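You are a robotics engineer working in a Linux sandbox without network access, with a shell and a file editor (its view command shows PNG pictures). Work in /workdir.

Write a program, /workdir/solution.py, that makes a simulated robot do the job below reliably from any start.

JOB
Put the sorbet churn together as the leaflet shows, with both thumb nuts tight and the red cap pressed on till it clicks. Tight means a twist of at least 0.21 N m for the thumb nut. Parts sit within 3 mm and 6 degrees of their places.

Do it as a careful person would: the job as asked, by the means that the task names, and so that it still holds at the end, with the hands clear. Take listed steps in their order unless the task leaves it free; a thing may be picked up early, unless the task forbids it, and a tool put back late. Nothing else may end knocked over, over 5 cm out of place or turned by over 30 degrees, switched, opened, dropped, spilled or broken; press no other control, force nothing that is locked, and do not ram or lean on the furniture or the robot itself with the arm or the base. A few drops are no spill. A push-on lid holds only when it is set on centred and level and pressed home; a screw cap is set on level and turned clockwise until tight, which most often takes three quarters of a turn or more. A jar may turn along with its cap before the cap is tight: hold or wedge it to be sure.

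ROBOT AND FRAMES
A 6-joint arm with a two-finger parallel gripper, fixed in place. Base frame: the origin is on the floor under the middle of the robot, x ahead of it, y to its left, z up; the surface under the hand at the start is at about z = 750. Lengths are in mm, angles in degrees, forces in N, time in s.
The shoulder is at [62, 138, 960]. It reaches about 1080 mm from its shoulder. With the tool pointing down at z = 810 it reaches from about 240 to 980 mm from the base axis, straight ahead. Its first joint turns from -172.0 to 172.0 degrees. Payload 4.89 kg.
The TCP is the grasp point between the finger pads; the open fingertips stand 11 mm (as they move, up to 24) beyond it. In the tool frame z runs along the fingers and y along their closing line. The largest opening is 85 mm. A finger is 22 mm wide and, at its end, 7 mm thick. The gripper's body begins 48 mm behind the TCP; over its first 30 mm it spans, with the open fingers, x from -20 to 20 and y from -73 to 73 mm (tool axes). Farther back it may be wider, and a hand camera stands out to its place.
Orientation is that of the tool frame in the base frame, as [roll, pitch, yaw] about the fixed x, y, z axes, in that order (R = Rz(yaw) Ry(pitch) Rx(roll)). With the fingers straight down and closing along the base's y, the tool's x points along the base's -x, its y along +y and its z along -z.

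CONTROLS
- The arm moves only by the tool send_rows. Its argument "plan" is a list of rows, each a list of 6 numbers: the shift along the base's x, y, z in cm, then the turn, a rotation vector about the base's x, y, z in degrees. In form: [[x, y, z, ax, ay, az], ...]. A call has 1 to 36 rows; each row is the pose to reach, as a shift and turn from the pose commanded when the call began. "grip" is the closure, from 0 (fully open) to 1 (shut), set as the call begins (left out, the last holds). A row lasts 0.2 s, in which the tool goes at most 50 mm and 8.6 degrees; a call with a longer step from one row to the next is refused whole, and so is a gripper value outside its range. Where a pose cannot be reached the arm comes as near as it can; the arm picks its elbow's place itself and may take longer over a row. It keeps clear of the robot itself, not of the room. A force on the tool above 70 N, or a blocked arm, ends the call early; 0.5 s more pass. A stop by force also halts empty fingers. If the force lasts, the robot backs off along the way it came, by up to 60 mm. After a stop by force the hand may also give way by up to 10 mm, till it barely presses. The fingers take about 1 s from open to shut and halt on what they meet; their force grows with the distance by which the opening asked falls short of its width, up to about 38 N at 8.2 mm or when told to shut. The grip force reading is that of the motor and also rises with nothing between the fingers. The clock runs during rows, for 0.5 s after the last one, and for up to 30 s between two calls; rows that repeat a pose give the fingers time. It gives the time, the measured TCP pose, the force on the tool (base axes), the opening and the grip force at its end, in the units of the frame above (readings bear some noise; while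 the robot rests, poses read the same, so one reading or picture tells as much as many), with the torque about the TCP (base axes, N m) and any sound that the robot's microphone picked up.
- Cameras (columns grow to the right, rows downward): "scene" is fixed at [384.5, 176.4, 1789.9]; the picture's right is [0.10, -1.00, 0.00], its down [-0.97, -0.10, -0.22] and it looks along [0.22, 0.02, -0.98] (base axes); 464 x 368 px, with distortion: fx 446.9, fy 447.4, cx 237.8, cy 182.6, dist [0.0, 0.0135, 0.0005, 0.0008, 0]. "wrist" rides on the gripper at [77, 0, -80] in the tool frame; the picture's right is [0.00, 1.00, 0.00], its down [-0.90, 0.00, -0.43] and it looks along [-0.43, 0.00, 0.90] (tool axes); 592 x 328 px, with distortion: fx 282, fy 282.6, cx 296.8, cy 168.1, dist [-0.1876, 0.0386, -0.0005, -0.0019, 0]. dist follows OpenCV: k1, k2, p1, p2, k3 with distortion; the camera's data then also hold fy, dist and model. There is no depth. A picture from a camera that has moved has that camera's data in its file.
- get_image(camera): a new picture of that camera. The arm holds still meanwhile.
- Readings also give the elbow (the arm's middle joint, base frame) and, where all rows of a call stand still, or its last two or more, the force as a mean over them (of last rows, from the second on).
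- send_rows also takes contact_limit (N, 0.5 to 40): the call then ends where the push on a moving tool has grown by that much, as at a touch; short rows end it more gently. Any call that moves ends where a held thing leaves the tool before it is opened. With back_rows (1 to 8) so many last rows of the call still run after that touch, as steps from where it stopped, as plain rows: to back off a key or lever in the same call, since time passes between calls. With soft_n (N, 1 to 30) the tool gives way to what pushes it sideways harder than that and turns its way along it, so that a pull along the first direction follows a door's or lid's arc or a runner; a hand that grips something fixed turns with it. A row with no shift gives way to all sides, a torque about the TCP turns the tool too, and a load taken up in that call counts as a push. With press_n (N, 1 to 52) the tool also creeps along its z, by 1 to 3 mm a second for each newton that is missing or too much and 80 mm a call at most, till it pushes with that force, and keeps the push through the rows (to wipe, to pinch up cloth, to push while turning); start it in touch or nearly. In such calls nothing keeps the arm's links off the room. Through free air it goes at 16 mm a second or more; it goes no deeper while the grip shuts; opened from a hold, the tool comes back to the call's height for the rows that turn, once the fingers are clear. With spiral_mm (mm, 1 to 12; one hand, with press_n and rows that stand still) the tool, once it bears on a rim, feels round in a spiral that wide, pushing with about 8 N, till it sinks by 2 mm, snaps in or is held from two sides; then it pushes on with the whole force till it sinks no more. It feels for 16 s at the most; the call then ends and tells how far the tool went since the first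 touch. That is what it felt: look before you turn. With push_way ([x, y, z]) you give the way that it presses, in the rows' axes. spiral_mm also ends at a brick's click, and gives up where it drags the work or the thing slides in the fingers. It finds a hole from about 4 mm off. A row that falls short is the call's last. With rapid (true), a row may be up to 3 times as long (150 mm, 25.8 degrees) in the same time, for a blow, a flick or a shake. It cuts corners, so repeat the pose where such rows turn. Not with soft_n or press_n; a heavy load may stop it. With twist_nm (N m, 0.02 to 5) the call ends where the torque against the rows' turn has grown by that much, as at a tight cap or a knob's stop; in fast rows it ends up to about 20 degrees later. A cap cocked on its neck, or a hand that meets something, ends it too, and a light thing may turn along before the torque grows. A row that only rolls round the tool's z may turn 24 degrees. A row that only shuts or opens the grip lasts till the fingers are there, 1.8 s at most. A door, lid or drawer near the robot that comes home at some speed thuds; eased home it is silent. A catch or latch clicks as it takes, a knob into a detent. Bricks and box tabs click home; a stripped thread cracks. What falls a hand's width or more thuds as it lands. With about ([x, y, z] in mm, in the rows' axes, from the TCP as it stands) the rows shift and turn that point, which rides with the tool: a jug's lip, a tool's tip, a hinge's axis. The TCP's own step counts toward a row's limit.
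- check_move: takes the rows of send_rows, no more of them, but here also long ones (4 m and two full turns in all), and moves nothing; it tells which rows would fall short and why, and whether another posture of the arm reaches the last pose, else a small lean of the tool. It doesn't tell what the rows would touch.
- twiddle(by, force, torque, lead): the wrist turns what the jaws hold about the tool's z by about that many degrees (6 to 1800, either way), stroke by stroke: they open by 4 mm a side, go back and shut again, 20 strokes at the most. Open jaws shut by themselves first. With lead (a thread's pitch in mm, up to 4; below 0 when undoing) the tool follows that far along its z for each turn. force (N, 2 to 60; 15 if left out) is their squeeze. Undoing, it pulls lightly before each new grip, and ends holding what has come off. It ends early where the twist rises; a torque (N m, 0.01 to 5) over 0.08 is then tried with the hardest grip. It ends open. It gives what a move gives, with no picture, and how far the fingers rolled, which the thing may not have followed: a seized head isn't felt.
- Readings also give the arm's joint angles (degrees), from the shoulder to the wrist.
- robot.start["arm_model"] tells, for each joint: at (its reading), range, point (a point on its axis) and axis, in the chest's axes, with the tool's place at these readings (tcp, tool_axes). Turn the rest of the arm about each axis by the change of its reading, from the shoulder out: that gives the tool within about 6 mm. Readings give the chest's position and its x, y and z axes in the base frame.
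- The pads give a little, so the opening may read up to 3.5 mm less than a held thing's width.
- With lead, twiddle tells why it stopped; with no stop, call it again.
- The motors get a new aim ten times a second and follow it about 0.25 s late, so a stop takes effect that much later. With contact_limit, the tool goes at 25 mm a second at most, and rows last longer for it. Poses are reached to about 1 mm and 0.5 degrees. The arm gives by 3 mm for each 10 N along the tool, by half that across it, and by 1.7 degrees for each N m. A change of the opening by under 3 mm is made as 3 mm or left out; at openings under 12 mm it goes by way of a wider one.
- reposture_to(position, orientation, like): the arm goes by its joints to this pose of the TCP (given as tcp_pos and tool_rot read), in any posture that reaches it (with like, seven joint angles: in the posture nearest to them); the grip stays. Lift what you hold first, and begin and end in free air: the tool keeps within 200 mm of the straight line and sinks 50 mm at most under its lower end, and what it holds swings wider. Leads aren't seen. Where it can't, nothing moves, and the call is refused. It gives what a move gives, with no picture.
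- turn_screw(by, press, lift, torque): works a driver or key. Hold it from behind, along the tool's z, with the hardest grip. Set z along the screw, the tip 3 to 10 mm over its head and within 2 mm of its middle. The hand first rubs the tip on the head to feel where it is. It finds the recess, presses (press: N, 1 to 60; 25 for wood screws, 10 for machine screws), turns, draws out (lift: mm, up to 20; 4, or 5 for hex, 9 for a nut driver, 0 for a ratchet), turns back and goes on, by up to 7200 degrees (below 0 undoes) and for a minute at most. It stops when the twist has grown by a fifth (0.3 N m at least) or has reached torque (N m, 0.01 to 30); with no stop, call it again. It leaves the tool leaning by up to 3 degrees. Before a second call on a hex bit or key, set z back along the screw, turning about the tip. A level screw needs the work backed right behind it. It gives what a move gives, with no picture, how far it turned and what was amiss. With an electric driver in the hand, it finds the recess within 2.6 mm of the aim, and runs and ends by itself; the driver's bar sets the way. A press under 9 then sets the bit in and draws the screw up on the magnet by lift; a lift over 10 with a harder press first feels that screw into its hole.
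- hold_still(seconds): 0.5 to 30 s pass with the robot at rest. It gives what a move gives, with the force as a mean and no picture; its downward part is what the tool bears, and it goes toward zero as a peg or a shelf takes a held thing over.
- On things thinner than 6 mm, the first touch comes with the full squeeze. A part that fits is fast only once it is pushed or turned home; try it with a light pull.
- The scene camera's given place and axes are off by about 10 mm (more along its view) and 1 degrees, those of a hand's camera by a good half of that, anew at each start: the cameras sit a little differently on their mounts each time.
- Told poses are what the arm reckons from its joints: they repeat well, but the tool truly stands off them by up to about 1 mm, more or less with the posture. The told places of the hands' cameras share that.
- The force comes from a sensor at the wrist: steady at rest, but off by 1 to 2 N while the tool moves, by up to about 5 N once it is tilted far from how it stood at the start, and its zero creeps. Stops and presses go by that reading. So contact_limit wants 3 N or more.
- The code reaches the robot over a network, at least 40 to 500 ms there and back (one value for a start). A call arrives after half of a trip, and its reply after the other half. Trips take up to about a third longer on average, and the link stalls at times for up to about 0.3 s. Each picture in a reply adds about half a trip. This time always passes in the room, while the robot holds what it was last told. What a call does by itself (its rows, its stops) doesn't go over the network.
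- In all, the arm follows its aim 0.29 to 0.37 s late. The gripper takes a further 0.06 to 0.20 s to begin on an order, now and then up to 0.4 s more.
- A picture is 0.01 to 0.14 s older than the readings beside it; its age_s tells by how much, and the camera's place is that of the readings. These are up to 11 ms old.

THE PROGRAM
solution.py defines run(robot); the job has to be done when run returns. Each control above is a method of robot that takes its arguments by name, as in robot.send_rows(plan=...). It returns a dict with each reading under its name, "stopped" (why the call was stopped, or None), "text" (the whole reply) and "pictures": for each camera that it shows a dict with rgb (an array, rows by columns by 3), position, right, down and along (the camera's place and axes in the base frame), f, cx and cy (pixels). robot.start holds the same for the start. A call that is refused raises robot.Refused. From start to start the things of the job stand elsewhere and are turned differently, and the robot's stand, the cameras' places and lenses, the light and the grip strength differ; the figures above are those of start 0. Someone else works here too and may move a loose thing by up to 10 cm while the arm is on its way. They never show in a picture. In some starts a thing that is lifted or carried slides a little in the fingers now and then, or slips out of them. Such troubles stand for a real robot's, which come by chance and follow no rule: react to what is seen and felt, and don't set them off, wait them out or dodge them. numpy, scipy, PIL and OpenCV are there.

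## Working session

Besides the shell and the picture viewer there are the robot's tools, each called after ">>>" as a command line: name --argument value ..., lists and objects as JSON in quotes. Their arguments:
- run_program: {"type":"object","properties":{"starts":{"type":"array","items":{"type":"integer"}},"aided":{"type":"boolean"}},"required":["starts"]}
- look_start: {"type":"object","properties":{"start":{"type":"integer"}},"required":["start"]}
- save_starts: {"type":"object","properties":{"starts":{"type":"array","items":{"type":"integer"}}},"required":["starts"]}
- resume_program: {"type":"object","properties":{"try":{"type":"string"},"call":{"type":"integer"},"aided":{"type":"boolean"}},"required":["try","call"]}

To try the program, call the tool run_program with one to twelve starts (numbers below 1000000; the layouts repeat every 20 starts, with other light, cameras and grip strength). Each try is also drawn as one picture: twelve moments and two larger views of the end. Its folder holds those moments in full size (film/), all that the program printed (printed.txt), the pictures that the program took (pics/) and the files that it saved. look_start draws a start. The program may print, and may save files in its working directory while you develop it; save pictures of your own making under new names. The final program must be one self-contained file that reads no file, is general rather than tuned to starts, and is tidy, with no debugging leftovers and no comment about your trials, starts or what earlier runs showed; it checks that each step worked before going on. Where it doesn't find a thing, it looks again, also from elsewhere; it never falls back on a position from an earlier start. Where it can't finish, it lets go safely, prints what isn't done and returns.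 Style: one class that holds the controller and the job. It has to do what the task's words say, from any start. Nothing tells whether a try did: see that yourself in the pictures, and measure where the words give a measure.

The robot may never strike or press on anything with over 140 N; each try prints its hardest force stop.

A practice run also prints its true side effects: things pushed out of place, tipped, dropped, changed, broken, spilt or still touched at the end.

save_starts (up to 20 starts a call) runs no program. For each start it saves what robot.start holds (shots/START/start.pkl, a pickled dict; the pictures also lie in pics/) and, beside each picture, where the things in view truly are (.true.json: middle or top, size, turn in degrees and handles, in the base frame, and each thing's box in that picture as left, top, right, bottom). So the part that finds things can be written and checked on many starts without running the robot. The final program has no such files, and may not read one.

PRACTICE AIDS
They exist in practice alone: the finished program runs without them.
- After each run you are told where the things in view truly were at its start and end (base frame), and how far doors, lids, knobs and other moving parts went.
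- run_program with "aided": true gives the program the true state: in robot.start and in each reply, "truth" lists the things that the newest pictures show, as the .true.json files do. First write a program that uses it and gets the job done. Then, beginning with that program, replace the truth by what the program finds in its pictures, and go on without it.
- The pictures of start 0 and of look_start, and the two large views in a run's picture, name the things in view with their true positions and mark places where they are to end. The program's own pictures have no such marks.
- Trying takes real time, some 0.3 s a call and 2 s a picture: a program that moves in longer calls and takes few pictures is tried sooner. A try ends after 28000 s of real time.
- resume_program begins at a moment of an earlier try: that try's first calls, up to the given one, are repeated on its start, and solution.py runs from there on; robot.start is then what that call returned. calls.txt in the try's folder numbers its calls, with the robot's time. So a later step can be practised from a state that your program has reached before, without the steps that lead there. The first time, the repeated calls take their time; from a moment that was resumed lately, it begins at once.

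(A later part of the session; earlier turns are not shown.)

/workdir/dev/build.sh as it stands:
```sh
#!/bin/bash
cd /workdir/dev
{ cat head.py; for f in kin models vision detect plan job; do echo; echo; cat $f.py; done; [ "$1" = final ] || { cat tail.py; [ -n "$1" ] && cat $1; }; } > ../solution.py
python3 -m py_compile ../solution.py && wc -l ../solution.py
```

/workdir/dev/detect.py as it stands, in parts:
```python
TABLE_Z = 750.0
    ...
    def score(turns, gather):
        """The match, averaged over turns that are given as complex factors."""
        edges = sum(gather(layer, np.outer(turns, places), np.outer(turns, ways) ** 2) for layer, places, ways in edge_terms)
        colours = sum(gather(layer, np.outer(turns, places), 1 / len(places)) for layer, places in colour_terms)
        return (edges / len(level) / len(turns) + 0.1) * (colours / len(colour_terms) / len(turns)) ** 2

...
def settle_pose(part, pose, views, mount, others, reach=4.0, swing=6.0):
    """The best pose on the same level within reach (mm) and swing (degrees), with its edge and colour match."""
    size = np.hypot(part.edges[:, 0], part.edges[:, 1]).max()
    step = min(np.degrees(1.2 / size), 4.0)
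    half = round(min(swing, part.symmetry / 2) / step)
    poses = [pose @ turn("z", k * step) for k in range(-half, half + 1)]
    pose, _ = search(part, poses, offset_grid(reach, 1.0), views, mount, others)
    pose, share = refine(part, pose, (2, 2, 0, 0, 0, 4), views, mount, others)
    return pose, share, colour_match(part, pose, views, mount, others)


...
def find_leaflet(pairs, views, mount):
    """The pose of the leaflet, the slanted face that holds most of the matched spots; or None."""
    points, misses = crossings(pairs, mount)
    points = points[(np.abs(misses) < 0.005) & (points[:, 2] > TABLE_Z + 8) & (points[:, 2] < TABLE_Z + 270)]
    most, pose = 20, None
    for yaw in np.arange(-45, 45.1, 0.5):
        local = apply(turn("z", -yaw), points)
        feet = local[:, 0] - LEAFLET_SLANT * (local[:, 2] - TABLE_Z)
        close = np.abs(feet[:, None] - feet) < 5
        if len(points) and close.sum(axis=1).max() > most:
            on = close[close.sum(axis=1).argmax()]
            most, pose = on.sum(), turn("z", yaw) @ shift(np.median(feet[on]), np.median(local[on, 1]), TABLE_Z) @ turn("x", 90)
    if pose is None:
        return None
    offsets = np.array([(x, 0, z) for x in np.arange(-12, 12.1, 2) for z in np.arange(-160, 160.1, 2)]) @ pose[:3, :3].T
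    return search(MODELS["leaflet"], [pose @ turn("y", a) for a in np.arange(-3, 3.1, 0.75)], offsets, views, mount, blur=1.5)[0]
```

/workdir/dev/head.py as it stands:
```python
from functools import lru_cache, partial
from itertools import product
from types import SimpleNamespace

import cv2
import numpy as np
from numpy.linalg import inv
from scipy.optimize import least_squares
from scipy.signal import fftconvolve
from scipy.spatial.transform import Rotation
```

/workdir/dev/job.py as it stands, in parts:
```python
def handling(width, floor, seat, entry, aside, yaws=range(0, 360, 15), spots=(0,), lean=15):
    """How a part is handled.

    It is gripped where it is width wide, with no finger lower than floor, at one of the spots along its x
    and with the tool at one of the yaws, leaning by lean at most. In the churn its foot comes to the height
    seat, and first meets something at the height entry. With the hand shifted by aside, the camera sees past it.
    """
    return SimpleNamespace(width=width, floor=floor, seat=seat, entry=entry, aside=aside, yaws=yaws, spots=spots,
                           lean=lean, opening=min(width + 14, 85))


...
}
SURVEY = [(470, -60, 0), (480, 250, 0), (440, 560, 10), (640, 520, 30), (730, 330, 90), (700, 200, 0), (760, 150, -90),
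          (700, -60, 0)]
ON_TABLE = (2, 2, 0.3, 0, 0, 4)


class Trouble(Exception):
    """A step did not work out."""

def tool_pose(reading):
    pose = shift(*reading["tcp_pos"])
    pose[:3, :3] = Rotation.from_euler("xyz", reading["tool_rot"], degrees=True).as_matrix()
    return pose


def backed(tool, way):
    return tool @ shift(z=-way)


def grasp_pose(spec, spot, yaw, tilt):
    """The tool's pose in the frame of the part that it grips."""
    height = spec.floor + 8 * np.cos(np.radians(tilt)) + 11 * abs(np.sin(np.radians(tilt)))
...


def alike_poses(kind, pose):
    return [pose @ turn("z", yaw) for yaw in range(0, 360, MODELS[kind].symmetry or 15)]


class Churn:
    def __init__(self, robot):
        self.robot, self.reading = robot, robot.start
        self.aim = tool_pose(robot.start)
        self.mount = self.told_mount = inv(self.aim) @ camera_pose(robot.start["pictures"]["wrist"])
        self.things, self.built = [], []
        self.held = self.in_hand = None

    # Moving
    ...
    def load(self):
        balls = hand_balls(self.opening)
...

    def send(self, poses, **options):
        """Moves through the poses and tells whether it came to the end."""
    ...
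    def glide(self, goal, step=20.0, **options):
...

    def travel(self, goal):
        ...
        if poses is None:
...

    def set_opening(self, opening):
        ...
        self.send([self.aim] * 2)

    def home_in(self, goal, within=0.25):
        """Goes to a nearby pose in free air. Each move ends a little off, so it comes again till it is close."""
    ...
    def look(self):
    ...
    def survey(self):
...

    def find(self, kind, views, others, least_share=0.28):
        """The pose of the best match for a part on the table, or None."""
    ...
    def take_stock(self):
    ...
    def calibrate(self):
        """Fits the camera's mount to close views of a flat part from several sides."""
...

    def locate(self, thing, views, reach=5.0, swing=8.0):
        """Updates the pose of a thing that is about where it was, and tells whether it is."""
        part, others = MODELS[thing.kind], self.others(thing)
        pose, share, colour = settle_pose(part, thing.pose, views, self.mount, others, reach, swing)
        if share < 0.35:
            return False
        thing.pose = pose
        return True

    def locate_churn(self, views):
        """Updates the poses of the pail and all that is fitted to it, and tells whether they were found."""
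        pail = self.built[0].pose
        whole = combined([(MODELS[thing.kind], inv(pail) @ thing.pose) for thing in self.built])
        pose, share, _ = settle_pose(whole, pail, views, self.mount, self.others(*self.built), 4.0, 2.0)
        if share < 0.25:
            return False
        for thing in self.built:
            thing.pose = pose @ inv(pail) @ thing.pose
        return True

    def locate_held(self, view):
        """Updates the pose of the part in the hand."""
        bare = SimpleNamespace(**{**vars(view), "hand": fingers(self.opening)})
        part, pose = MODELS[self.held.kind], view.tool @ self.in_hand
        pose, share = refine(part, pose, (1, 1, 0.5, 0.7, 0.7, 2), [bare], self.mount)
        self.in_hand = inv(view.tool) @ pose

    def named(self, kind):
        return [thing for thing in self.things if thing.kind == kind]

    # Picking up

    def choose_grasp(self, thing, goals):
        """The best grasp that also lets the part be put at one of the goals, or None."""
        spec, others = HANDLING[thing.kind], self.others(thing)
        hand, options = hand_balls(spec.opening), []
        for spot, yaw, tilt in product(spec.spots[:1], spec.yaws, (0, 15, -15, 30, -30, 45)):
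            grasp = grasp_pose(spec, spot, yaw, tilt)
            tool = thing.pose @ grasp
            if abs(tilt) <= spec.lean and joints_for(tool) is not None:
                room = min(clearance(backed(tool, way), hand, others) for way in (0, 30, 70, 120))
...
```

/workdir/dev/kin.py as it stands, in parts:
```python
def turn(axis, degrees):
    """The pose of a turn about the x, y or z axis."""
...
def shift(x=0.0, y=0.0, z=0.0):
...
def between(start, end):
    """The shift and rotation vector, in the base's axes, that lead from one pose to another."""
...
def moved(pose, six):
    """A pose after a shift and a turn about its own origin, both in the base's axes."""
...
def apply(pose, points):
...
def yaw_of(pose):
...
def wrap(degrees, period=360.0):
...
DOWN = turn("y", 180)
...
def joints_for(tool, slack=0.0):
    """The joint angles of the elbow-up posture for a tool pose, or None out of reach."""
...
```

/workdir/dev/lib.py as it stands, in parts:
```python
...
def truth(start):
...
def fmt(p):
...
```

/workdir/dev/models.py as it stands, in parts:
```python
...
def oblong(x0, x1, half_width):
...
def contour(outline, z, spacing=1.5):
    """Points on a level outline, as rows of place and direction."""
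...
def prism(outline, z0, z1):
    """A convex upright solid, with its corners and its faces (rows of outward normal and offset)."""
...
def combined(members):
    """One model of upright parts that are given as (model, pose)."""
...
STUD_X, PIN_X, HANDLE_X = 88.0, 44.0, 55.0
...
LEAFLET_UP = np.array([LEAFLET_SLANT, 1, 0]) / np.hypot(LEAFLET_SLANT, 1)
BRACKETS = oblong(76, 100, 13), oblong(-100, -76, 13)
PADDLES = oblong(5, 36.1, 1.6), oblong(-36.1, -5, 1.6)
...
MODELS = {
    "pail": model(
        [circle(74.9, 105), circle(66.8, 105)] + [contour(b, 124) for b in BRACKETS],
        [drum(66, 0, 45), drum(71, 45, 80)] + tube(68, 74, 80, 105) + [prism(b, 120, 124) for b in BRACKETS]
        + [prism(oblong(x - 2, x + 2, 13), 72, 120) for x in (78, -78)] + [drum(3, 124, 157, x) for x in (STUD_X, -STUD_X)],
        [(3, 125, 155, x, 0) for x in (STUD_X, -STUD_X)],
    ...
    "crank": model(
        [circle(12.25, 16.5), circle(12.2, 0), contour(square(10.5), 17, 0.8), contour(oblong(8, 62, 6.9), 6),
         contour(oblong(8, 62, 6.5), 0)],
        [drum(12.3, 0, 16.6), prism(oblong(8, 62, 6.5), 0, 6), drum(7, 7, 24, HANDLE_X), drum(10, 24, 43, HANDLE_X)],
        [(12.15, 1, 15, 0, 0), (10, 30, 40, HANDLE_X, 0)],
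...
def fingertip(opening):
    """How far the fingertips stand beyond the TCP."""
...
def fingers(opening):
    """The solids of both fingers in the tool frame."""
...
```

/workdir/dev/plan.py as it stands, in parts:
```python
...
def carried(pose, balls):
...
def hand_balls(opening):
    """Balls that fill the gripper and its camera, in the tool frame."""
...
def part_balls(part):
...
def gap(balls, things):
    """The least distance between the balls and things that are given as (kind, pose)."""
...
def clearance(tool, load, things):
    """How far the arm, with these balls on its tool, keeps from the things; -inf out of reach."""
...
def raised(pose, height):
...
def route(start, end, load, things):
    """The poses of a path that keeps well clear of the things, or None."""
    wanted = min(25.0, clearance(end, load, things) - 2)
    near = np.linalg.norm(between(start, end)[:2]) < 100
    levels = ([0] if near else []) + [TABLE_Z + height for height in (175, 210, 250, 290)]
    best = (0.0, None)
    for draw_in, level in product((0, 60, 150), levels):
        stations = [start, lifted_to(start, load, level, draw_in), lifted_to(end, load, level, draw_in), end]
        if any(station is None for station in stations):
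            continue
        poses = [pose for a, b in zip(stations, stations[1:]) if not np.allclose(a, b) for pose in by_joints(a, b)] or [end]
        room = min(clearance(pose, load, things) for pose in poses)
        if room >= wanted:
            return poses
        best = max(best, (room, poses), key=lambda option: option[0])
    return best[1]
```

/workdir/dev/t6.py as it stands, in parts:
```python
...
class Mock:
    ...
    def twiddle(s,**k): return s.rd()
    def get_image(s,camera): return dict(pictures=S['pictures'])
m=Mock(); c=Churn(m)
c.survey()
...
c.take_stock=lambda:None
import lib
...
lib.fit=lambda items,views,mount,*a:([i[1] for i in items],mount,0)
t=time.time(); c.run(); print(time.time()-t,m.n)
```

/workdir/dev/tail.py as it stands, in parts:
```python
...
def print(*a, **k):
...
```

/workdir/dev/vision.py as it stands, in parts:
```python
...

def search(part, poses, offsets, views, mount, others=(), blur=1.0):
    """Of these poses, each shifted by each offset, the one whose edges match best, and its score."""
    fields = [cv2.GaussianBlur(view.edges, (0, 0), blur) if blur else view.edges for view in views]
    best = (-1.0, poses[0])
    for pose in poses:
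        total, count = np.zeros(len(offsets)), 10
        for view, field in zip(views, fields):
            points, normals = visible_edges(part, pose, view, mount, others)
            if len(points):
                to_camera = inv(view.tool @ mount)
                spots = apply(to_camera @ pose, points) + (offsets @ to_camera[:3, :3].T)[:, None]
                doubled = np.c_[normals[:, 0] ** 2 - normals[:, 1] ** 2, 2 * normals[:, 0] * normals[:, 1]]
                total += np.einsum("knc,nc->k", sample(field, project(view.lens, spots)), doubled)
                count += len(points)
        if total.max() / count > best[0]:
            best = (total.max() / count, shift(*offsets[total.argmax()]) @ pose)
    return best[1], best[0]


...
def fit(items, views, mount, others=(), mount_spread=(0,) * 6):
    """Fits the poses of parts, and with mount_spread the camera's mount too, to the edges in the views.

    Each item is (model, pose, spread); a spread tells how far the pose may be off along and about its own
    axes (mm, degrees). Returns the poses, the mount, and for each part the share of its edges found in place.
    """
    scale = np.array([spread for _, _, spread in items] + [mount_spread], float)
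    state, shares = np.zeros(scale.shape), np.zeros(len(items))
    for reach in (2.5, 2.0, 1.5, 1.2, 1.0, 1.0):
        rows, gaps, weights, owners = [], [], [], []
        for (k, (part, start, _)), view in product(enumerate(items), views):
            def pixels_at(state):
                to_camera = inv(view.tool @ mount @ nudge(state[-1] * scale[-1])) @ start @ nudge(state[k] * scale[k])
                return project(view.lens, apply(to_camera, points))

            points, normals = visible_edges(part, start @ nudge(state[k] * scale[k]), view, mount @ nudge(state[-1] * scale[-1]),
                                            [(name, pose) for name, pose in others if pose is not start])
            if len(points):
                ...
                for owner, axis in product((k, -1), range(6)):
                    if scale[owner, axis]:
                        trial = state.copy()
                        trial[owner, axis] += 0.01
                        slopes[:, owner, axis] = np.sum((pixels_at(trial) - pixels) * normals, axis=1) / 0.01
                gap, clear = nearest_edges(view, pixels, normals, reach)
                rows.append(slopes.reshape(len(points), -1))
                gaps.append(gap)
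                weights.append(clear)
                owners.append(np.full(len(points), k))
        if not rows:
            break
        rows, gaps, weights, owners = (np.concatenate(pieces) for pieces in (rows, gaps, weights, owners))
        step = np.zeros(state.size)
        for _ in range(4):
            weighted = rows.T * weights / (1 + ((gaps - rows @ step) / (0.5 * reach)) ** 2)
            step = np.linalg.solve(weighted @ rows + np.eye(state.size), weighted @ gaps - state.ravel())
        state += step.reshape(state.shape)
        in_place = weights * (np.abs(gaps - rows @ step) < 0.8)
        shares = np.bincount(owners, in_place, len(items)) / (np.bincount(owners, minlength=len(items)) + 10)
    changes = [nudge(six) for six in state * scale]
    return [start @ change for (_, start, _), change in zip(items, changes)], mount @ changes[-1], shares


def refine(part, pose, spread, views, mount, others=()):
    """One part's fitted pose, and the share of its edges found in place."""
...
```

```bash
cd /workdir/dev; python3 - <<'E'
m=open('models.py').read()
m=m.replace("oblong(76, 100, 13), oblong(-100, -76, 13)","oblong(74.7, 100, 13), oblong(-100, -74.7, 13)")
m=m.replace("contour(oblong(8, 62, 6.9), 6)","contour(oblong(8, 63.5, 7), 5.5)").replace("contour(oblong(8, 62, 6.5), 0)","contour(oblong(8, 63.5, 6.8), 0.3)").replace("prism(oblong(8, 62, 6.5), 0, 6)","prism(oblong(8, 63.5, 6.9), 0, 5.6)")
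open('models.py','w').write(m)
v=open('vision.py').read()
v=v.replace("                weights.append(clear)\n","                weights.append(clear * min(1.0, 60 / len(points)))\n                clarity.append(clear)\n")
v=v.replace("rows, gaps, weights, owners = [], [], [], []","rows, gaps, weights, clarity, owners = [], [], [], [], []")
v=v.replace("rows, gaps, weights, owners = (np.concatenate(pieces) for pieces in (rows, gaps, weights, owners))","rows, gaps, weights, clarity, owners = (np.concatenate(pieces) for pieces in (rows, gaps, weights, clarity, owners))")
v=v.replace("in_place = weights * (","in_place = clarity * (")
v=v.replace('''    """Of these poses, each shifted by each offset, the one whose edges match best, and its score."""''','''    """Of these poses, each shifted by each offset, the one whose edges match best.

    Where the pictures leave it open, the first pose and no offset are preferred.
    """''')
v=v.replace('''        if total.max() / count > best[0]:
            best = (total.max() / count, shift(*offsets[total.argmax()]) @ pose)
    return best[1], best[0]''','''        score = total / count - reluctance * (np.linalg.norm(offsets, axis=1) + np.linalg.norm(between(poses[0], pose)[3:]))
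        if score.max() > best[0]:
            best = (score.max(), shift(*offsets[score.argmax()]) @ pose)
    return best[1]''').replace("others=(), blur=1.0):","others=(), blur=1.0, reluctance=0.003):")
open('vision.py','w').write(v)
d=open('detect.py').read()
d=d.replace('''    poses = [pose @ turn("z", k * step) for k in range(-half, half + 1)]
    pose, _ = search(''','''    poses = [pose @ turn("z", k * step) for k in sorted(range(-half, half + 1), key=abs)]
    pose = search(''')
d=d.replace("offsets, views, mount, blur=1.5)[0]","offsets, views, mount, (), 1.5, 0)")
open('detect.py','w').write(d)

j=open('job.py').read()
a=j.index('def handling'); b=j.index('SURVEY =')
j=j[:a]+'''def handling(width, floor, seat, entry, aside, yaws=range(0, 360, 15), spots=(0,), lean=15, wiggle=0.0, mistaken=()):
    """How a part is handled.

    It is gripped where it is width wide, with no finger lower than floor, at one of the spots along its x
    and with the tool at one of the yaws, leaning by lean at most. In the churn its foot comes to the height
    seat, and first meets something at the height entry. With the hand shifted by aside, the camera sees past
    it. wiggle is how far it is turned when feeling for its place; mistaken lists turns that look much the same.
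    """
    return SimpleNamespace(width=width, floor=floor, seat=seat, entry=entry, aside=aside, yaws=yaws, spots=spots,
                           lean=lean, wiggle=wiggle, mistaken=mistaken, opening=min(width + 14, 85))


HANDLING = {
    "canister": handling(80, 80, 13.5, 160, (-55, 0), lean=45),
    "dasher": handling(10, 103, 16.5, 160, (-55, 0), lean=45),
    "lid": handling(25.5, 11.5, 106.5, 168, (-55, 0)),
    "bridge": handling(36, 4, 124, 168, (-50, 38), (0, 180), (0, -40, -60, 70, -80, 85), lean=0, wiggle=0.5, mistaken=(180,)),
    "nut": handling(28, 4, 140, 157, (-35, 0), range(15, 360, 30), lean=0),
    "large gear": handling(23.6, 9.5, 140, 168, (-45, 0), np.arange(11.25, 360, 22.5), wiggle=5, mistaken=range(15, 90, 15)),
    "cap": handling(17.7, 2.5, 160, 168, (-30, 0)),
    "small gear": handling(18.5, 14, 140, 170, (-35, 0), np.arange(22.5, 360, 45), wiggle=7, mistaken=(30, 60)),
    "crank": handling(24.8, 2, 176, 196, (-35, 0), (0, 180, 25, -25, 155, -155), wiggle=4),
}
'''+j[b:]
j=j.replace("ON_TABLE = (2, 2, 0.3, 0, 0, 4)\n","")
j=j.replace('''def tool_pose(''','''class Lost(Trouble):
    """A thing is not where it was thought to be."""


def tool_pose(''',1)
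a=j.index('    def locate(self')
j=j[:a]+'''    def locate(self, thing, views, reach=5.0, swing=8.0):
        """Updates the pose of a thing that is about where it was, and tells whether it is."""
        part, others = MODELS[thing.kind], self.others(thing)
        pose, share, colour = settle_pose(part, thing.pose, views, self.mount, others, reach, swing)
        if share < 0.35 or colour < 0.2:
            return False
        turned = [refine(part, pose @ turn("z", yaw), (1, 1, 0, 0, 0, 1), views, self.mount, others)
                  for yaw in HANDLING[thing.kind].mistaken]
        thing.pose = max([(pose, share)] + turned, key=lambda match: match[1])[0]
        return True

    def locate_churn(self, views):
        """Updates the poses of the pail and all that is fitted to it, and tells whether they were found."""
        pail = self.built[0].pose
        whole = combined([(MODELS[thing.kind], inv(pail) @ thing.pose) for thing in self.built])
        pose, share, _ = settle_pose(whole, pail, views, self.mount, self.others(*self.built), 4.0, 2.0)
        if share < 0.3:
            return False
        for thing in self.built:
            thing.pose = pose @ inv(pail) @ thing.pose
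        return True

    def locate_held(self, view, spread):
        """Updates the pose of the part in the hand; the spread counts from the point between the pads."""
        bare = SimpleNamespace(**{**vars(view), "hand": fingers(self.opening)})
        grasp = inv(self.in_hand)
        pinch = shift(*apply(grasp, (0, 0, fingertip(self.opening) - 8))) @ turn("z", yaw_of(grasp @ DOWN))
        part = combined([(MODELS[self.held.kind], inv(pinch))])
        poses, _, shares = fit([(part, view.tool @ self.in_hand @ pinch, spread)], [bare], self.mount)
        self.in_hand = inv(view.tool) @ poses[0] @ inv(pinch)
        return shares[0]

    def look_again(self):
        """Surveys the table anew and finds what has been moved."""
        views = self.survey()
        loose = [thing for thing in self.things if thing.kind in HANDLING and not self.is_built(thing)]
        moved_things = [thing for thing in loose if not self.locate(thing, views, 2.0, 2.0)]
        for thing in moved_things:
            pose = self.find(thing.kind, views, self.others(*moved_things))
            if pose is not None:
                thing.pose = pose

    def named(self, kind):
        return [thing for thing in self.things if thing.kind == kind]

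    def is_built(self, thing):
        return any(thing is one for one in self.built)

    # Picking up

    def choose_grasp(self, thing, goals, freely=False):
        """The best grasp that also lets the part be put at one of the goals, or None."""
        spec, others = HANDLING[thing.kind], self.others(thing)
        hand, options = hand_balls(spec.opening), []
        for spot, yaw, tilt in product(spec.spots if freely else (0,), spec.yaws, (0, 15, -15, 30, -30, 45)):
            grasp = grasp_pose(spec, spot, yaw, tilt)
            tool = thing.pose @ grasp
            if (freely or abs(tilt) <= spec.lean) and joints_for(tool) is not None:
                room = min(clearance(backed(tool, way), hand, others) for way in (0, 30, 60, 120))
                if room > 3 and gap(carried(tool, hand), [(thing.kind, thing.pose)]) > 0.5:
                    cost = 0.4 * abs(tilt) - 0.1 * tilt + abs(joints_for(tool)[5]) / 100 + abs(spot) / 20
                    options.append((cost - min(room, 14), grasp))
        for _, grasp in sorted(options, key=lambda option: option[0]):
            if any(self.room_to_put(thing, goal, grasp) > 1 for goal in goals):
                return grasp
        return None

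    def room_to_put(self, thing, goal, grasp):
        """The hand's clearance while it brings a part down to the goal and lets go."""
        spec, tool = HANDLING[thing.kind], goal @ grasp
        return min(clearance(pose, hand_balls(spec.opening), self.others(thing))
                   for pose in (tool, backed(tool, 45), raised(tool, spec.entry - spec.seat + 15)))

    def pick(self, thing, goals, freely=False):
        """Picks a part up so that it can be put at one of the goals; tells whether there is such a grasp."""
        spec, views = HANDLING[thing.kind], []
        grasp = self.choose_grasp(thing, goals, freely)
        if grasp is None:
            return False
        self.set_opening(spec.opening)
        for way in (120, 60):
            self.travel(backed(thing.pose @ grasp, way))
            views.append(self.look())
            before = thing.pose
            if not self.locate(thing, views):
                raise Lost(f"the {thing.kind} is not where it was")
            if np.linalg.norm(between(before, thing.pose)[3:]) > 8:
                grasp = self.choose_grasp(thing, goals, freely)
                if grasp is None:
                    return False
        self.travel(backed(thing.pose @ grasp, 45))
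        self.home_in(backed(thing.pose @ grasp, 45), 0.4)
        if not self.glide(self.aim @ shift(z=45), 3, contact_limit=6):
            self.glide(backed(self.aim, 40), 6)
            raise Lost(f"the fingers met something by the {thing.kind}")
        self.set_opening(spec.width - 10)
        if abs(self.reading["grip_width"] - spec.width) > 3:
            self.let_go(spec.opening)
            raise Lost(f"the fingers missed the {thing.kind}")
        self.held, self.in_hand = thing, inv(self.tool) @ thing.pose
        self.in_hand[1, 3] = inv(grasp)[1, 3]
        self.locate_held(self.look(), (1, 0.3, 0, 0, 0, 3 if MODELS[thing.kind].symmetry else 0))
        self.glide(raised(self.aim, 20), 5)
        return True

    def let_go(self, opening):
        if self.held:
            pose = self.tool @ self.in_hand
            self.held.pose = shift(*pose[:3, 3]) @ turn("z", yaw_of(pose))
        self.set_opening(opening)
        self.held = None
        self.glide(backed(self.aim, 45), 6)

    def free_spots(self, thing):
        """Places among the things' first ones where a part can stand and be gripped with ease, nearest first."""
        spec, others = HANDLING[thing.kind], self.others(thing)
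        balls, grasp = part_balls(MODELS[thing.kind]), grasp_pose(spec, 0, spec.yaws[0], 0)
        grid = np.mgrid[450:850:25, -200:700:25].reshape(2, -1).T
        for x, y in sorted(grid, key=lambda spot: np.linalg.norm(spot - thing.pose[:2, 3])):
            for yaw in (0, 30, -30, 60, -60, 90):
                spot = shift(x, y, TABLE_Z) @ turn("z", yaw_of(thing.pose) + yaw)
                if (self.work_area.find_simplex(apply(spot, balls[:, :3])[:, :2]).min() >= 0 and gap(carried(spot, balls), others) > 25
                        and max(clearance(spot @ turn("z", half) @ grasp, hand_balls(85), others) for half in (0, 180)) > 20):
                    yield spot

    def set_down(self, spots):
        """Puts the held part on the table at the first of the spots that the hand has room for."""
        spot = next((spot for spot in spots if self.room_to_put(self.held, spot, inv(self.in_hand)) > 3), None)
        if spot is None:
            raise Trouble(f"there is no room to put the {self.held.kind} down")
        thing = self.held
        self.travel(raised(spot, 20) @ inv(self.in_hand))
        self.glide(raised(self.aim, -24), 1.2, contact_limit=4)
        self.let_go(HANDLING[thing.kind].opening)
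        thing.pose[2, 3] = TABLE_Z

    def relocate(self, thing):
        """Moves a part that cannot be gripped properly where it stands to a better place."""
        spots = list(islice(self.free_spots(thing), 30))
        if not self.pick(thing, spots, freely=True):
            raise Trouble(f"the {thing.kind} cannot be gripped where it stands")
        self.set_down(spots)

    # Fitting

    def seat_of(self, kind, guide, x):
        """Where a part belongs: at x along the guide, which is a part of the churn."""
        seat = guide.pose @ shift(x)
        seat[2, 3] = TABLE_Z + HANDLING[kind].seat
        if kind == "small gear":
            seat = seat @ turn("z", -2 * wrap(yaw_of(self.named("large gear")[0].pose) - yaw_of(seat), 15))
        return seat

    def fit_part(self, thing, guide, x=0.0):
        for _ in range(4):
            try:
                return self.try_part(thing, guide, x)
            except Lost as lost:
                print(f"Looking again: {lost}.")
                self.look_again()
        raise Trouble(f"the {thing.kind} is not fitted")

    def try_part(self, thing, guide, x):
        spec, seat = HANDLING[thing.kind], self.seat_of(thing.kind, guide, x)
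        yaws = range(0, 360, {"bridge": 180, "crank": 90}.get(thing.kind, MODELS[thing.kind].symmetry or 15))
        goals = [seat @ turn("z", yaw) for yaw in yaws]
        if not self.pick(thing, goals):
            self.relocate(thing)
            if not self.pick(thing, goals):
                raise Lost(f"the {thing.kind} is hard to get at")
        grasp = inv(self.in_hand)

        def merit(yaw):
            goal = seat @ turn("z", yaw)
            room = self.room_to_put(thing, goal, grasp)
            outward = thing.kind == "crank" and abs(wrap(yaw_of(goal) - yaw_of(self.named("bridge")[0].pose))) < 46
            return min(room, 8) + 8 * outward - abs(joints_for(goal @ grasp)[5]) / 100 if room > 0.5 else -np.inf

        yaw = max(yaws, key=merit)
        above = spec.entry - spec.seat
        over = raised(seat @ turn("z", yaw) @ grasp, above + 15)
        stations = [over @ turn("z", quarter) @ shift(*spec.aside) for quarter in ((90, -90) if thing.kind == "bridge" else (0,))]
        self.travel(max(stations, key=lambda station: clearance(station, self.load(), self.others())))
        views = [self.look()]
        if not self.locate_churn(views):
            raise Trouble("the pail is not where it was")
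        guide.pose, _ = refine(MODELS[guide.kind], guide.pose, (0.7, 0.7, 0, 0, 0, 0.7), views, self.mount, self.others(guide))
        goal = self.seat_of(thing.kind, guide, x) @ turn("z", yaw)
        self.travel(raised(goal, above + 10) @ inv(self.in_hand))
        self.locate_held(self.look(), (0.3, 0.1, 0.3, 0.1, 0.3, 0.3 if MODELS[thing.kind].symmetry else 0))
        self.home_in(raised(goal, above + 3) @ inv(self.in_hand))
        self.insert(goal, {"nut": 13, "cap": 6}.get(thing.kind, 0))
        if thing.kind == "nut":
            self.screw()
        if thing.kind == "cap":
            self.press_home()
        self.let_go(spec.opening)
        self.built.append(thing)
        self.set_opening(85)
        thing.pose, share = refine(MODELS[thing.kind], thing.pose, (1, 1, 1, 0, 0, 2), [self.look()], self.mount, self.others(thing))
        print(f"The {thing.kind} is fitted.")

    def height_over(self, goal):
        return (self.tool @ self.in_hand)[2, 3] - goal[2, 3]

    def insert(self, goal, short_by):
        """Lowers the held part to the goal, and feels round for the way in wherever it bears too early."""
        level, middle, misses = np.inf, self.aim, 0
        while misses < 25:
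            self.glide(raised(self.aim, -self.height_over(goal) - 4), 1.2, contact_limit=4)
            height = self.height_over(goal)
            print(self.held.kind, "height", round(height, 1), np.round(between(goal, self.tool @ self.in_hand), 1))
            if height < short_by + 2.5:
                return
            if height < level - 2:
                level, middle, misses = height, self.tool, 0
            misses += 1
            radius, bearing = 0.4 * np.sqrt(misses), 2.4 * misses
            six = np.array([radius * np.cos(bearing), radius * np.sin(bearing), 2, 0, 0, HANDLING[self.held.kind].wiggle * np.sin(1.9 * misses)])
            self.send([raised(self.aim, 2)] * 2 + [moved(middle @ self.in_hand, six) @ inv(self.in_hand)] * 2)
        raise Trouble(f"the {self.held.kind} does not go home")

    def screw(self):
        for _ in range(3):
            self.reading = self.robot.twiddle(by=720, force=20, torque=0.3, lead=1.0)
            self.aim = self.tool

    def press_home(self):
        for _ in range(8):
            self.glide(raised(self.aim, -2), 1.0)
            if self.reading["ft_force"][2] > 32:
                break
        self.glide(raised(self.aim, 9), 2.0)

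    def run(self):
        try:
            self.take_stock()
            self.work_area = Delaunay([thing.pose[:2, 3] for thing in self.things if thing.kind != "leaflet"])
            self.calibrate()
            self.built = self.named("pail")
            one = {thing.kind: thing for thing in self.things}
            self.fit_part(one["canister"], one["pail"])
            self.fit_part(one["dasher"], one["pail"])
            self.fit_part(one["lid"], one["dasher"])
            self.fit_part(one["bridge"], one["pail"])
            for nut, x in zip(self.named("nut"), (STUD_X, -STUD_X)):
                self.fit_part(nut, one["pail"], x)
            self.fit_part(one["large gear"], one["dasher"])
            self.fit_part(one["cap"], one["dasher"])
            self.fit_part(one["small gear"], one["bridge"], PIN_X)
            self.fit_part(one["crank"], one["small gear"])
        except Trouble as trouble:
            print(f"Not done: {trouble}.")


def run(robot):
    Churn(robot).run()
'''
a=j.index('def alike_poses'); b=j.index('class Churn'); j=j[:a]+j[b:]
j=j.replace("self.held = self.in_hand = None","self.held = self.in_hand = self.work_area = None")
open('job.py','w').write(j)
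h=open('head.py').read().replace('import product','import islice, product').replace('from scipy.spatial.transform','from scipy.spatial import Delaunay\nfrom scipy.spatial.transform'); open('head.py','w').write(h)
t=open('t6.py').read()
t=t[:t.index('m=Mock()')]+'''import lib
lib.settle_pose=lambda part,pose,*a,**k:(pose,1,1)
lib.refine=lambda part,pose,*a,**k:(pose,1)
lib.fit=lambda items,views,mount,*a:([i[1] for i in items],mount,[1])
lib.make_view=lambda p,tool,o:SimpleNamespace(tool=tool,hand=[])
OUT=[]; lib.print=lambda *a:OUT.append(a[0]) if 'Not' in a[0] or 'again' in a[0] else 0
rel=Churn.relocate
def r2(s,t): OUT.append('reloc '+t.kind); rel(s,t)
Churn.relocate=r2
for st in map(int,sys.argv[1:] or range(20)):
    m=Mock(); c=Churn(m); OUT.clear()
    c.things=[SimpleNamespace(kind=n,pose=p) for n,p in truth(st) if n!='leaflet']
    if len(c.things)<11: print(st,'incomplete',len(c.things)); continue
    c.take_stock=lambda:None
    c.look=lambda:SimpleNamespace(tool=c.tool,hand=[])
    t=time.time(); c.run(); print(st,OUT,round(time.time()-t),m.n)
'''
open('t6.py','w').write(t)
E
./build.sh; python3 t6.py 2>&1 | tail -24
```

```text
1216 ../solution.py
6 [] 4 1616
7 [] 5 1679
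Traceback (most recent call last):
  File "/workdir/dev/t6.py", line 33, in <module>
    t=time.time(); c.run(); print(st,OUT,round(time.time()-t),m.n)
                   ~~~~~^^
  File "/workdir/dev/job.py", line 423, in run
    self.fit_part(one["lid"], one["dasher"])
    ~~~~~~~~~~~~~^^^^^^^^^^^^^^^^^^^^^^^^^^^
  File "/workdir/dev/job.py", line 336, in fit_part
    return self.try_part(thing, guide, x)
           ~~~~~~~~~~~~~^^^^^^^^^^^^^^^^^
  File "/workdir/dev/job.py", line 368, in try_part
    self.travel(raised(goal, above + 10) @ inv(self.in_hand))
    ~~~~~~~~~~~^^^^^^^^^^^^^^^^^^^^^^^^^^^^^^^^^^^^^^^^^^^^^^
  File "/workdir/dev/job.py", line 94, in travel
    poses = route(self.aim, goal, self.load(), self.others())
  File "/workdir/dev/plan.py", line 100, in route
    poses = [pose for a, b in zip(stations, stations[1:]) if not np.allclose(a, b) for pose in by_joints(a, b)] or [end]
                                                                                               ~~~~~~~~~^^^^^^
  File "/workdir/dev/plan.py", line 74, in by_joints
    poses = [links(first + (last - first) * k / count)[-1] for k in range(1, count)] + [end]
                            ~~~~~^~~~~~~
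TypeError: unsupported operand type(s) for -: 'float' and 'NoneType'
```

```bash
cd /workdir/dev; python3 - <<'E'
p=open('plan.py').read()
p=p.replace('''    wanted = min(25.0, clearance(end, load, things) - 2)
''','''    wanted = min(25.0, clearance(end, load, things) - 2)
    if wanted < -2:
        return None
''')
open('plan.py','w').write(p)
E
python3 t6.py 2>&1 | tail -24
```

```text
0 ['reloc bridge'] 5 1734
1 ['reloc bridge'] 6 1727
2 ['reloc bridge'] 5 1746
3 ['reloc bridge'] 5 1706
4 [] 4 1608
5 [] 4 1650
6 ['Not done: there is no clear way.'] 1 150
7 ['Not done: there is no clear way.'] 1 424
8 ['Not done: there is no clear way.'] 1 653
9 ['Not done: there is no clear way.'] 1 167
10 [] 3 1602
11 [] 3 1612
12 [] 3 1571
13 ['Not done: there is no clear way.'] 0 154
14 ['reloc bridge', 'Not done: the bridge cannot be gripped where it stands.'] 2 693
15 [] 3 1607
16 [] 4 1593
17 [] 5 1607
18 [] 4 1615
19 ['reloc nut'] 6 1752
```

```bash
cd /workdir/dev; python3 - <<'E'
j=open('job.py').read()
j=j.replace('''        over = raised(seat @ turn("z", yaw) @ grasp, above + 15)
        stations = [over @ turn("z", quarter) @ shift(*spec.aside) for quarter in ((90, -90) if thing.kind == "bridge" else (0,))]
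        self.travel(max(stations, key=lambda station: clearance(station, self.load(), self.others())))
''','''        overs = [raised(seat, above + 15) @ turn("z", yaw + extra) @ grasp
                 for extra in ((90, -90, 60, -60) if thing.kind == "bridge" else (0, 45, -45, 90, -90, 135, -135))]
        stations = [shift(*over[:2, :2] @ spec.aside) @ over for over in overs]
        self.travel(max(stations, key=lambda station: min(5, clearance(station, self.load(), self.others()))))
''')
open('job.py','w').write(j)
E
python3 t6.py 6 7 8 9 13 2>&1 | tail; python3 - <<'E'
from lib import *
TR=truth(14); print([(n,fmt(p)[[0,1,5]]) for n,p in TR])
b=[p for n,p in TR if n=='bridge'][0]; O=[(n,p) for n,p in TR if n not in('bridge','canister','dasher','lid')]; spec=HANDLING['bridge']
for spot in spec.spots+(-95,95):
    print(spot,[round(min(clearance(backed(b@grasp_pose(spec,spot,y,t),w),hand_balls(50),O) for w in (0,30,60,120)),1) for y in (0,180) for t in (0,15,-15,30,45)], [round(gap(carried(b@grasp_pose(spec,spot,y,0),hand_balls(50)),[('bridge',b)]),1) for y in (0,180)])
E
```

```text
6 [] 5 1628
7 [] 5 1687
8 [] 3 1656
9 [] 3 1661
13 [] 3 1587
[('pail', array([716., 288.,   1.])), ('canister', array([ 905.,  478., -101.])), ('dasher', array([599., 509., 175.])), ('lid', array([762., 466., 163.])), ('bridge', array([550., 301.,  81.])), ('large gear', array([767.,  75., -36.])), ('small gear', array([532., -26.,  45.])), ('crank', array([743.65, -48.71, 121.  ])), ('nut', array([600.,  50.,  76.])), ('nut', array([657., 163.,  -4.])), ('cap', array([ 581.,  -77., -160.]))]
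0 [np.float64(0.3), np.float64(6.1), np.float64(3.5), np.float64(16.2), np.float64(23.3), np.float64(0.3), np.float64(3.5), np.float64(6.1), np.float64(19.9), np.float64(26.6)] [np.float64(7.0), np.float64(7.0)]
-40 [np.float64(7.1), np.float64(1.7), np.float64(24.5), np.float64(-1.3), np.float64(12.9), np.float64(7.1), np.float64(24.5), np.float64(1.7), np.float64(36.9), np.float64(43.9)] [np.float64(7.0), np.float64(7.0)]
-60 [np.float64(23.5), np.float64(5.2), np.float64(39.2), np.float64(-3.2), np.float64(9.7), np.float64(23.5), np.float64(39.2), np.float64(5.2), np.float64(49.4), 50.0] [np.float64(7.0), np.float64(7.0)]
70 [np.float64(30.2), np.float64(35.4), np.float64(14.7), np.float64(38.1), np.float64(43.3), np.float64(30.2), np.float64(14.7), np.float64(35.4), np.float64(-2.9), np.float64(3.0)] [np.float64(7.0), np.float64(7.0)]
-80 [np.float64(37.3), np.float64(15.1), np.float64(43.1), np.float64(-0.0), np.float64(-0.6), np.float64(37.3), np.float64(43.1), np.float64(15.1), 50.0, 50.0] [np.float64(7.0), np.float64(7.0)]
85 [np.float64(33.8), np.float64(37.4), np.float64(15.3), np.float64(42.2), np.float64(47.5), np.float64(30.4), np.float64(15.3), np.float64(37.4), np.float64(-0.8), np.float64(0.9)] [np.float64(7.0), np.float64(7.0)]
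-95 [np.float64(40.3), np.float64(23.8), 50.0, np.float64(2.5), np.float64(-0.8), np.float64(40.3), 50.0, np.float64(23.8), 50.0, 50.0] [np.float64(7.0), np.float64(7.0)]
95 [np.float64(35.1), np.float64(36.5), np.float64(21.3), np.float64(45.6), 50.0, np.float64(35.1), np.float64(21.3), np.float64(38.5), np.float64(8.4), np.float64(-0.3)] [np.float64(7.0), np.float64(7.0)]
```

```bash
cd /workdir/dev; python3 - <<'E'
j=open('job.py').read()
j=j.replace("gap(carried(spot, balls), others) > 25","gap(carried(spot, balls), others) > 16").replace("@ grasp, hand_balls(85), others) for half in (0, 180)) > 20","@ grasp, hand, others) for half in (0, 180)) > 12")
j=j.replace("balls, grasp = part_balls(MODELS[thing.kind]), grasp_pose(spec, 0, spec.yaws[0], 0)","balls, hand, grasp = part_balls(MODELS[thing.kind]), hand_balls(spec.opening), grasp_pose(spec, 0, spec.yaws[0], 0)")
j=j.replace('''Delaunay([thing.pose[:2, 3] for thing in self.things if thing.kind != "leaflet"])''','''Delaunay(np.vstack([apply(pose, MODELS[kind].solids[0].corners)[:, :2] for kind, pose in self.others()]))''')
open('job.py','w').write(j)
E
python3 t6.py 0 2 14 19 2>&1 | tail; ./build.sh
```

```text
0 ['reloc bridge'] 6 1724
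2 ['reloc bridge'] 5 1735
14 ['reloc bridge'] 5 1697
19 ['reloc nut'] 5 1743
1219 ../solution.py
```

>>> run_program --starts '[16,10]'

```text
start 16: the program ran to its end; ended at 232 s after 103 calls; force stops 0; side effects: churn can is still touched; picture: runs/013_start16/film.png
truly, at the start (base frame, mm): churn pail middle [719.0, 273.0, 828.0], turned -88.0 degrees; churn canister middle [886.0, 438.0, 800.0], turned -158.0 degrees; churn dasher middle [701.0, 459.0, 825.0], turned 40.0 degrees; canister lid middle [558.0, 519.0, 762.0], turned -94.0 degrees; gear bridge middle [567.0, 336.0, 773.0], turned -112.0 degrees; large gear middle [649.0, 15.0, 760.0], turned -4.0 degrees; small gear middle [824.0, 60.0, 778.0], turned 174.0 degrees; churn crank middle [529.0, -42.0, 772.0], turned -59.0 degrees; thumb nut middle [523.0, 173.0, 758.0], turned 60.0 degrees; thumb nut middle [605.0, 168.0, 758.0], turned 11.0 degrees; shaft cap middle [752.0, -77.0, 757.0], turned -104.0 degrees
truly, at the end (base frame, mm): churn pail middle [719.0, 273.0, 828.0], turned -88.0 degrees; churn canister middle [718.0, 273.0, 817.0], turned -46.0 degrees; churn dasher middle [701.0, 459.0, 825.0], turned 40.0 degrees; canister lid middle [558.0, 519.0, 762.0], turned -94.0 degrees; gear bridge middle [567.0, 336.0, 773.0], turned -112.0 degrees; large gear middle [649.0, 15.0, 760.0], turned -4.0 degrees; small gear middle [824.0, 60.0, 778.0], turned 174.0 degrees; churn crank middle [529.0, -42.0, 772.0], turned -59.0 degrees; thumb nut middle [523.0, 173.0, 758.0], turned 60.0 degrees; thumb nut middle [605.0, 168.0, 758.0], turned 11.0 degrees; leaflet middle [980.0, 137.0, 883.0], turned -89.0 degrees
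canister height 5.6 [-0.3 -0.   5.6  0.1  0.1 -0.1]
canister height 5.5 [-0.6  0.1  5.5  0.1  0.1 -0.1]
canister height 5.5 [-0.2 -0.1  5.5  0.2  0.1 -0.1]
canister height 5.5 [-0.2  0.2  5.5  0.1  0.1 -0.1]
canister height 5.6 [-0.2  0.2  5.6  0.2  0.1 -0.1]
canister height 5.5 [ 0.4 -0.   5.5  0.2  0.1 -0.1]
canister height 5.2 [-0.3 -0.5  5.2 -0.5 -0.1 -0.2]
canister height 5.5 [-1.  -0.1  5.5  0.3  0.1  0. ]
canister height 5.5 [ 0.3  0.1  5.5  0.2  0.2 -0. ]
canister height 5.4 [-0.9  0.1  5.4 -0.   0.1  0. ]
canister height 5.1 [-0.2 -0.1  5.1  0.1  0.1 -0. ]
canister height 5.1 [-0.   0.2  5.1 -0.   0.1  0. ]
canister height 5.5 [-0.6 -0.1  5.5  0.2 -0.1 -0.4]
canister height 5.4 [-0.  -0.3  5.4  0.1  0.4 -0.1]
canister height 5.3 [-0.5  0.6  5.3  0.1  0.  -0.1]
canister height 5.2 [-0.7  0.   5.2  0.3  0.  -0.2]
canister height 5.1 [ 0.2 -0.1  5.1 -0.1  0.2 -0.2]
canister height 5.2 [-1.3 -0.   5.2 -0.1  0.2 -0.2]
canister height 5.4 [ 0.6 -0.5  5.4  0.3  0.  -0.2]
canister height 5.6 [ 0.3  0.6  5.6  0.1 -0.1 -0.1]
canister height 5.6 [-1.9 -0.2  5.6  0.4  0.3  0.3]
canister height 5.7 [ 0.9 -1.   5.7 -0.3  0.2 -0.1]
canister height 5.1 [-0.7  0.7  5.1 -0.1 -0.1 -0.2]
canister height 5.4 [-0.2 -0.2  5.4  0.6  0.  -0.1]
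canister height 5.3 [-0.4  0.7  5.3 -0.2  0.4 -0.1]
Not done: the canister does not go home.

start 10: the program ran to its end; ended at 971 s after 345 calls; force stops 0; side effects: none; picture: runs/013_start10/film.png
truly, at the start (base frame, mm): churn pail middle [725.0, 232.0, 828.0], turned -163.0 degrees; churn canister middle [769.0, 423.0, 800.0], turned 95.0 degrees; churn dasher middle [675.0, 560.0, 825.0], turned -34.0 degrees; canister lid middle [566.0, 400.0, 762.0], turned -166.0 degrees; gear bridge middle [532.0, 143.0, 773.0], turned -90.0 degrees; large gear middle [772.0, 63.0, 760.0], turned -105.0 degrees; small gear middle [676.0, 9.0, 778.0], turned 72.0 degrees; churn crank middle [803.0, -43.0, 772.0], turned 74.0 degrees; thumb nut middle [672.0, 393.0, 758.0], turned 140.0 degrees; thumb nut middle [711.0, -52.0, 758.0], turned 47.0 degrees; shaft cap middle [810.0, -128.0, 757.0], turned -146.0 degrees
truly, at the end (base frame, mm): churn pail middle [725.0, 232.0, 828.0], turned -163.0 degrees; canister lid middle [725.0, 232.0, 869.0], turned 167.0 degrees; gear bridge middle [725.0, 232.0, 898.0], turned -163.0 degrees; large gear middle [725.0, 232.0, 901.0], turned -72.0 degrees; small gear middle [682.0, 219.0, 919.0], turned 105.0 degrees; churn crank middle [656.0, 212.0, 949.0], turned -165.0 degrees; thumb nut middle [809.0, 259.0, 899.0], turned 130.0 degrees; thumb nut middle [641.0, 206.0, 899.0], turned 67.0 degrees; shaft cap middle [725.0, 232.0, 918.0], turned -83.0 degrees; leaflet middle [974.0, 73.0, 883.0], turned -88.0 degrees
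canister height 0.8 [ 0.2  0.8  0.8  0.2 -0.1 -0.1]
The canister is fitted.
dasher height 1.5 [ 0.9  0.5  1.5  0.2 -0.2 -0.1]
The dasher is fitted.
lid height 0.6 [-0.3 -0.3  0.6 -0.1 -0.1  0.3]
The lid is fitted.
bridge height 0.7 [ 0.7 -0.3  0.7 -0.1  0.1 -0.5]
The bridge is fitted.
nut height 6.8 [ 0.2  0.5  6.8  0.2 -0.1  0.1]
The nut is fitted.
nut height 7.5 [ 0.1 -0.2  7.5  0.1  0.  -0.1]
The nut is fitted.
large gear height 1.2 [-0.3 -0.7  1.2 -0.1 -0.1  0.3]
The large gear is fitted.
cap height 2.7 [ 0.3  0.1  2.7 -0.1  0.1  0. ]
The cap is fitted.
small gear height 0.7 [-0.4 -0.2  0.7 -0.1 -0.  -0.2]
The small gear is fitted.
crank height 2.3 [ 0.3  0.2  2.3 -0.2  0.  -0.1]
The crank is fitted.
```

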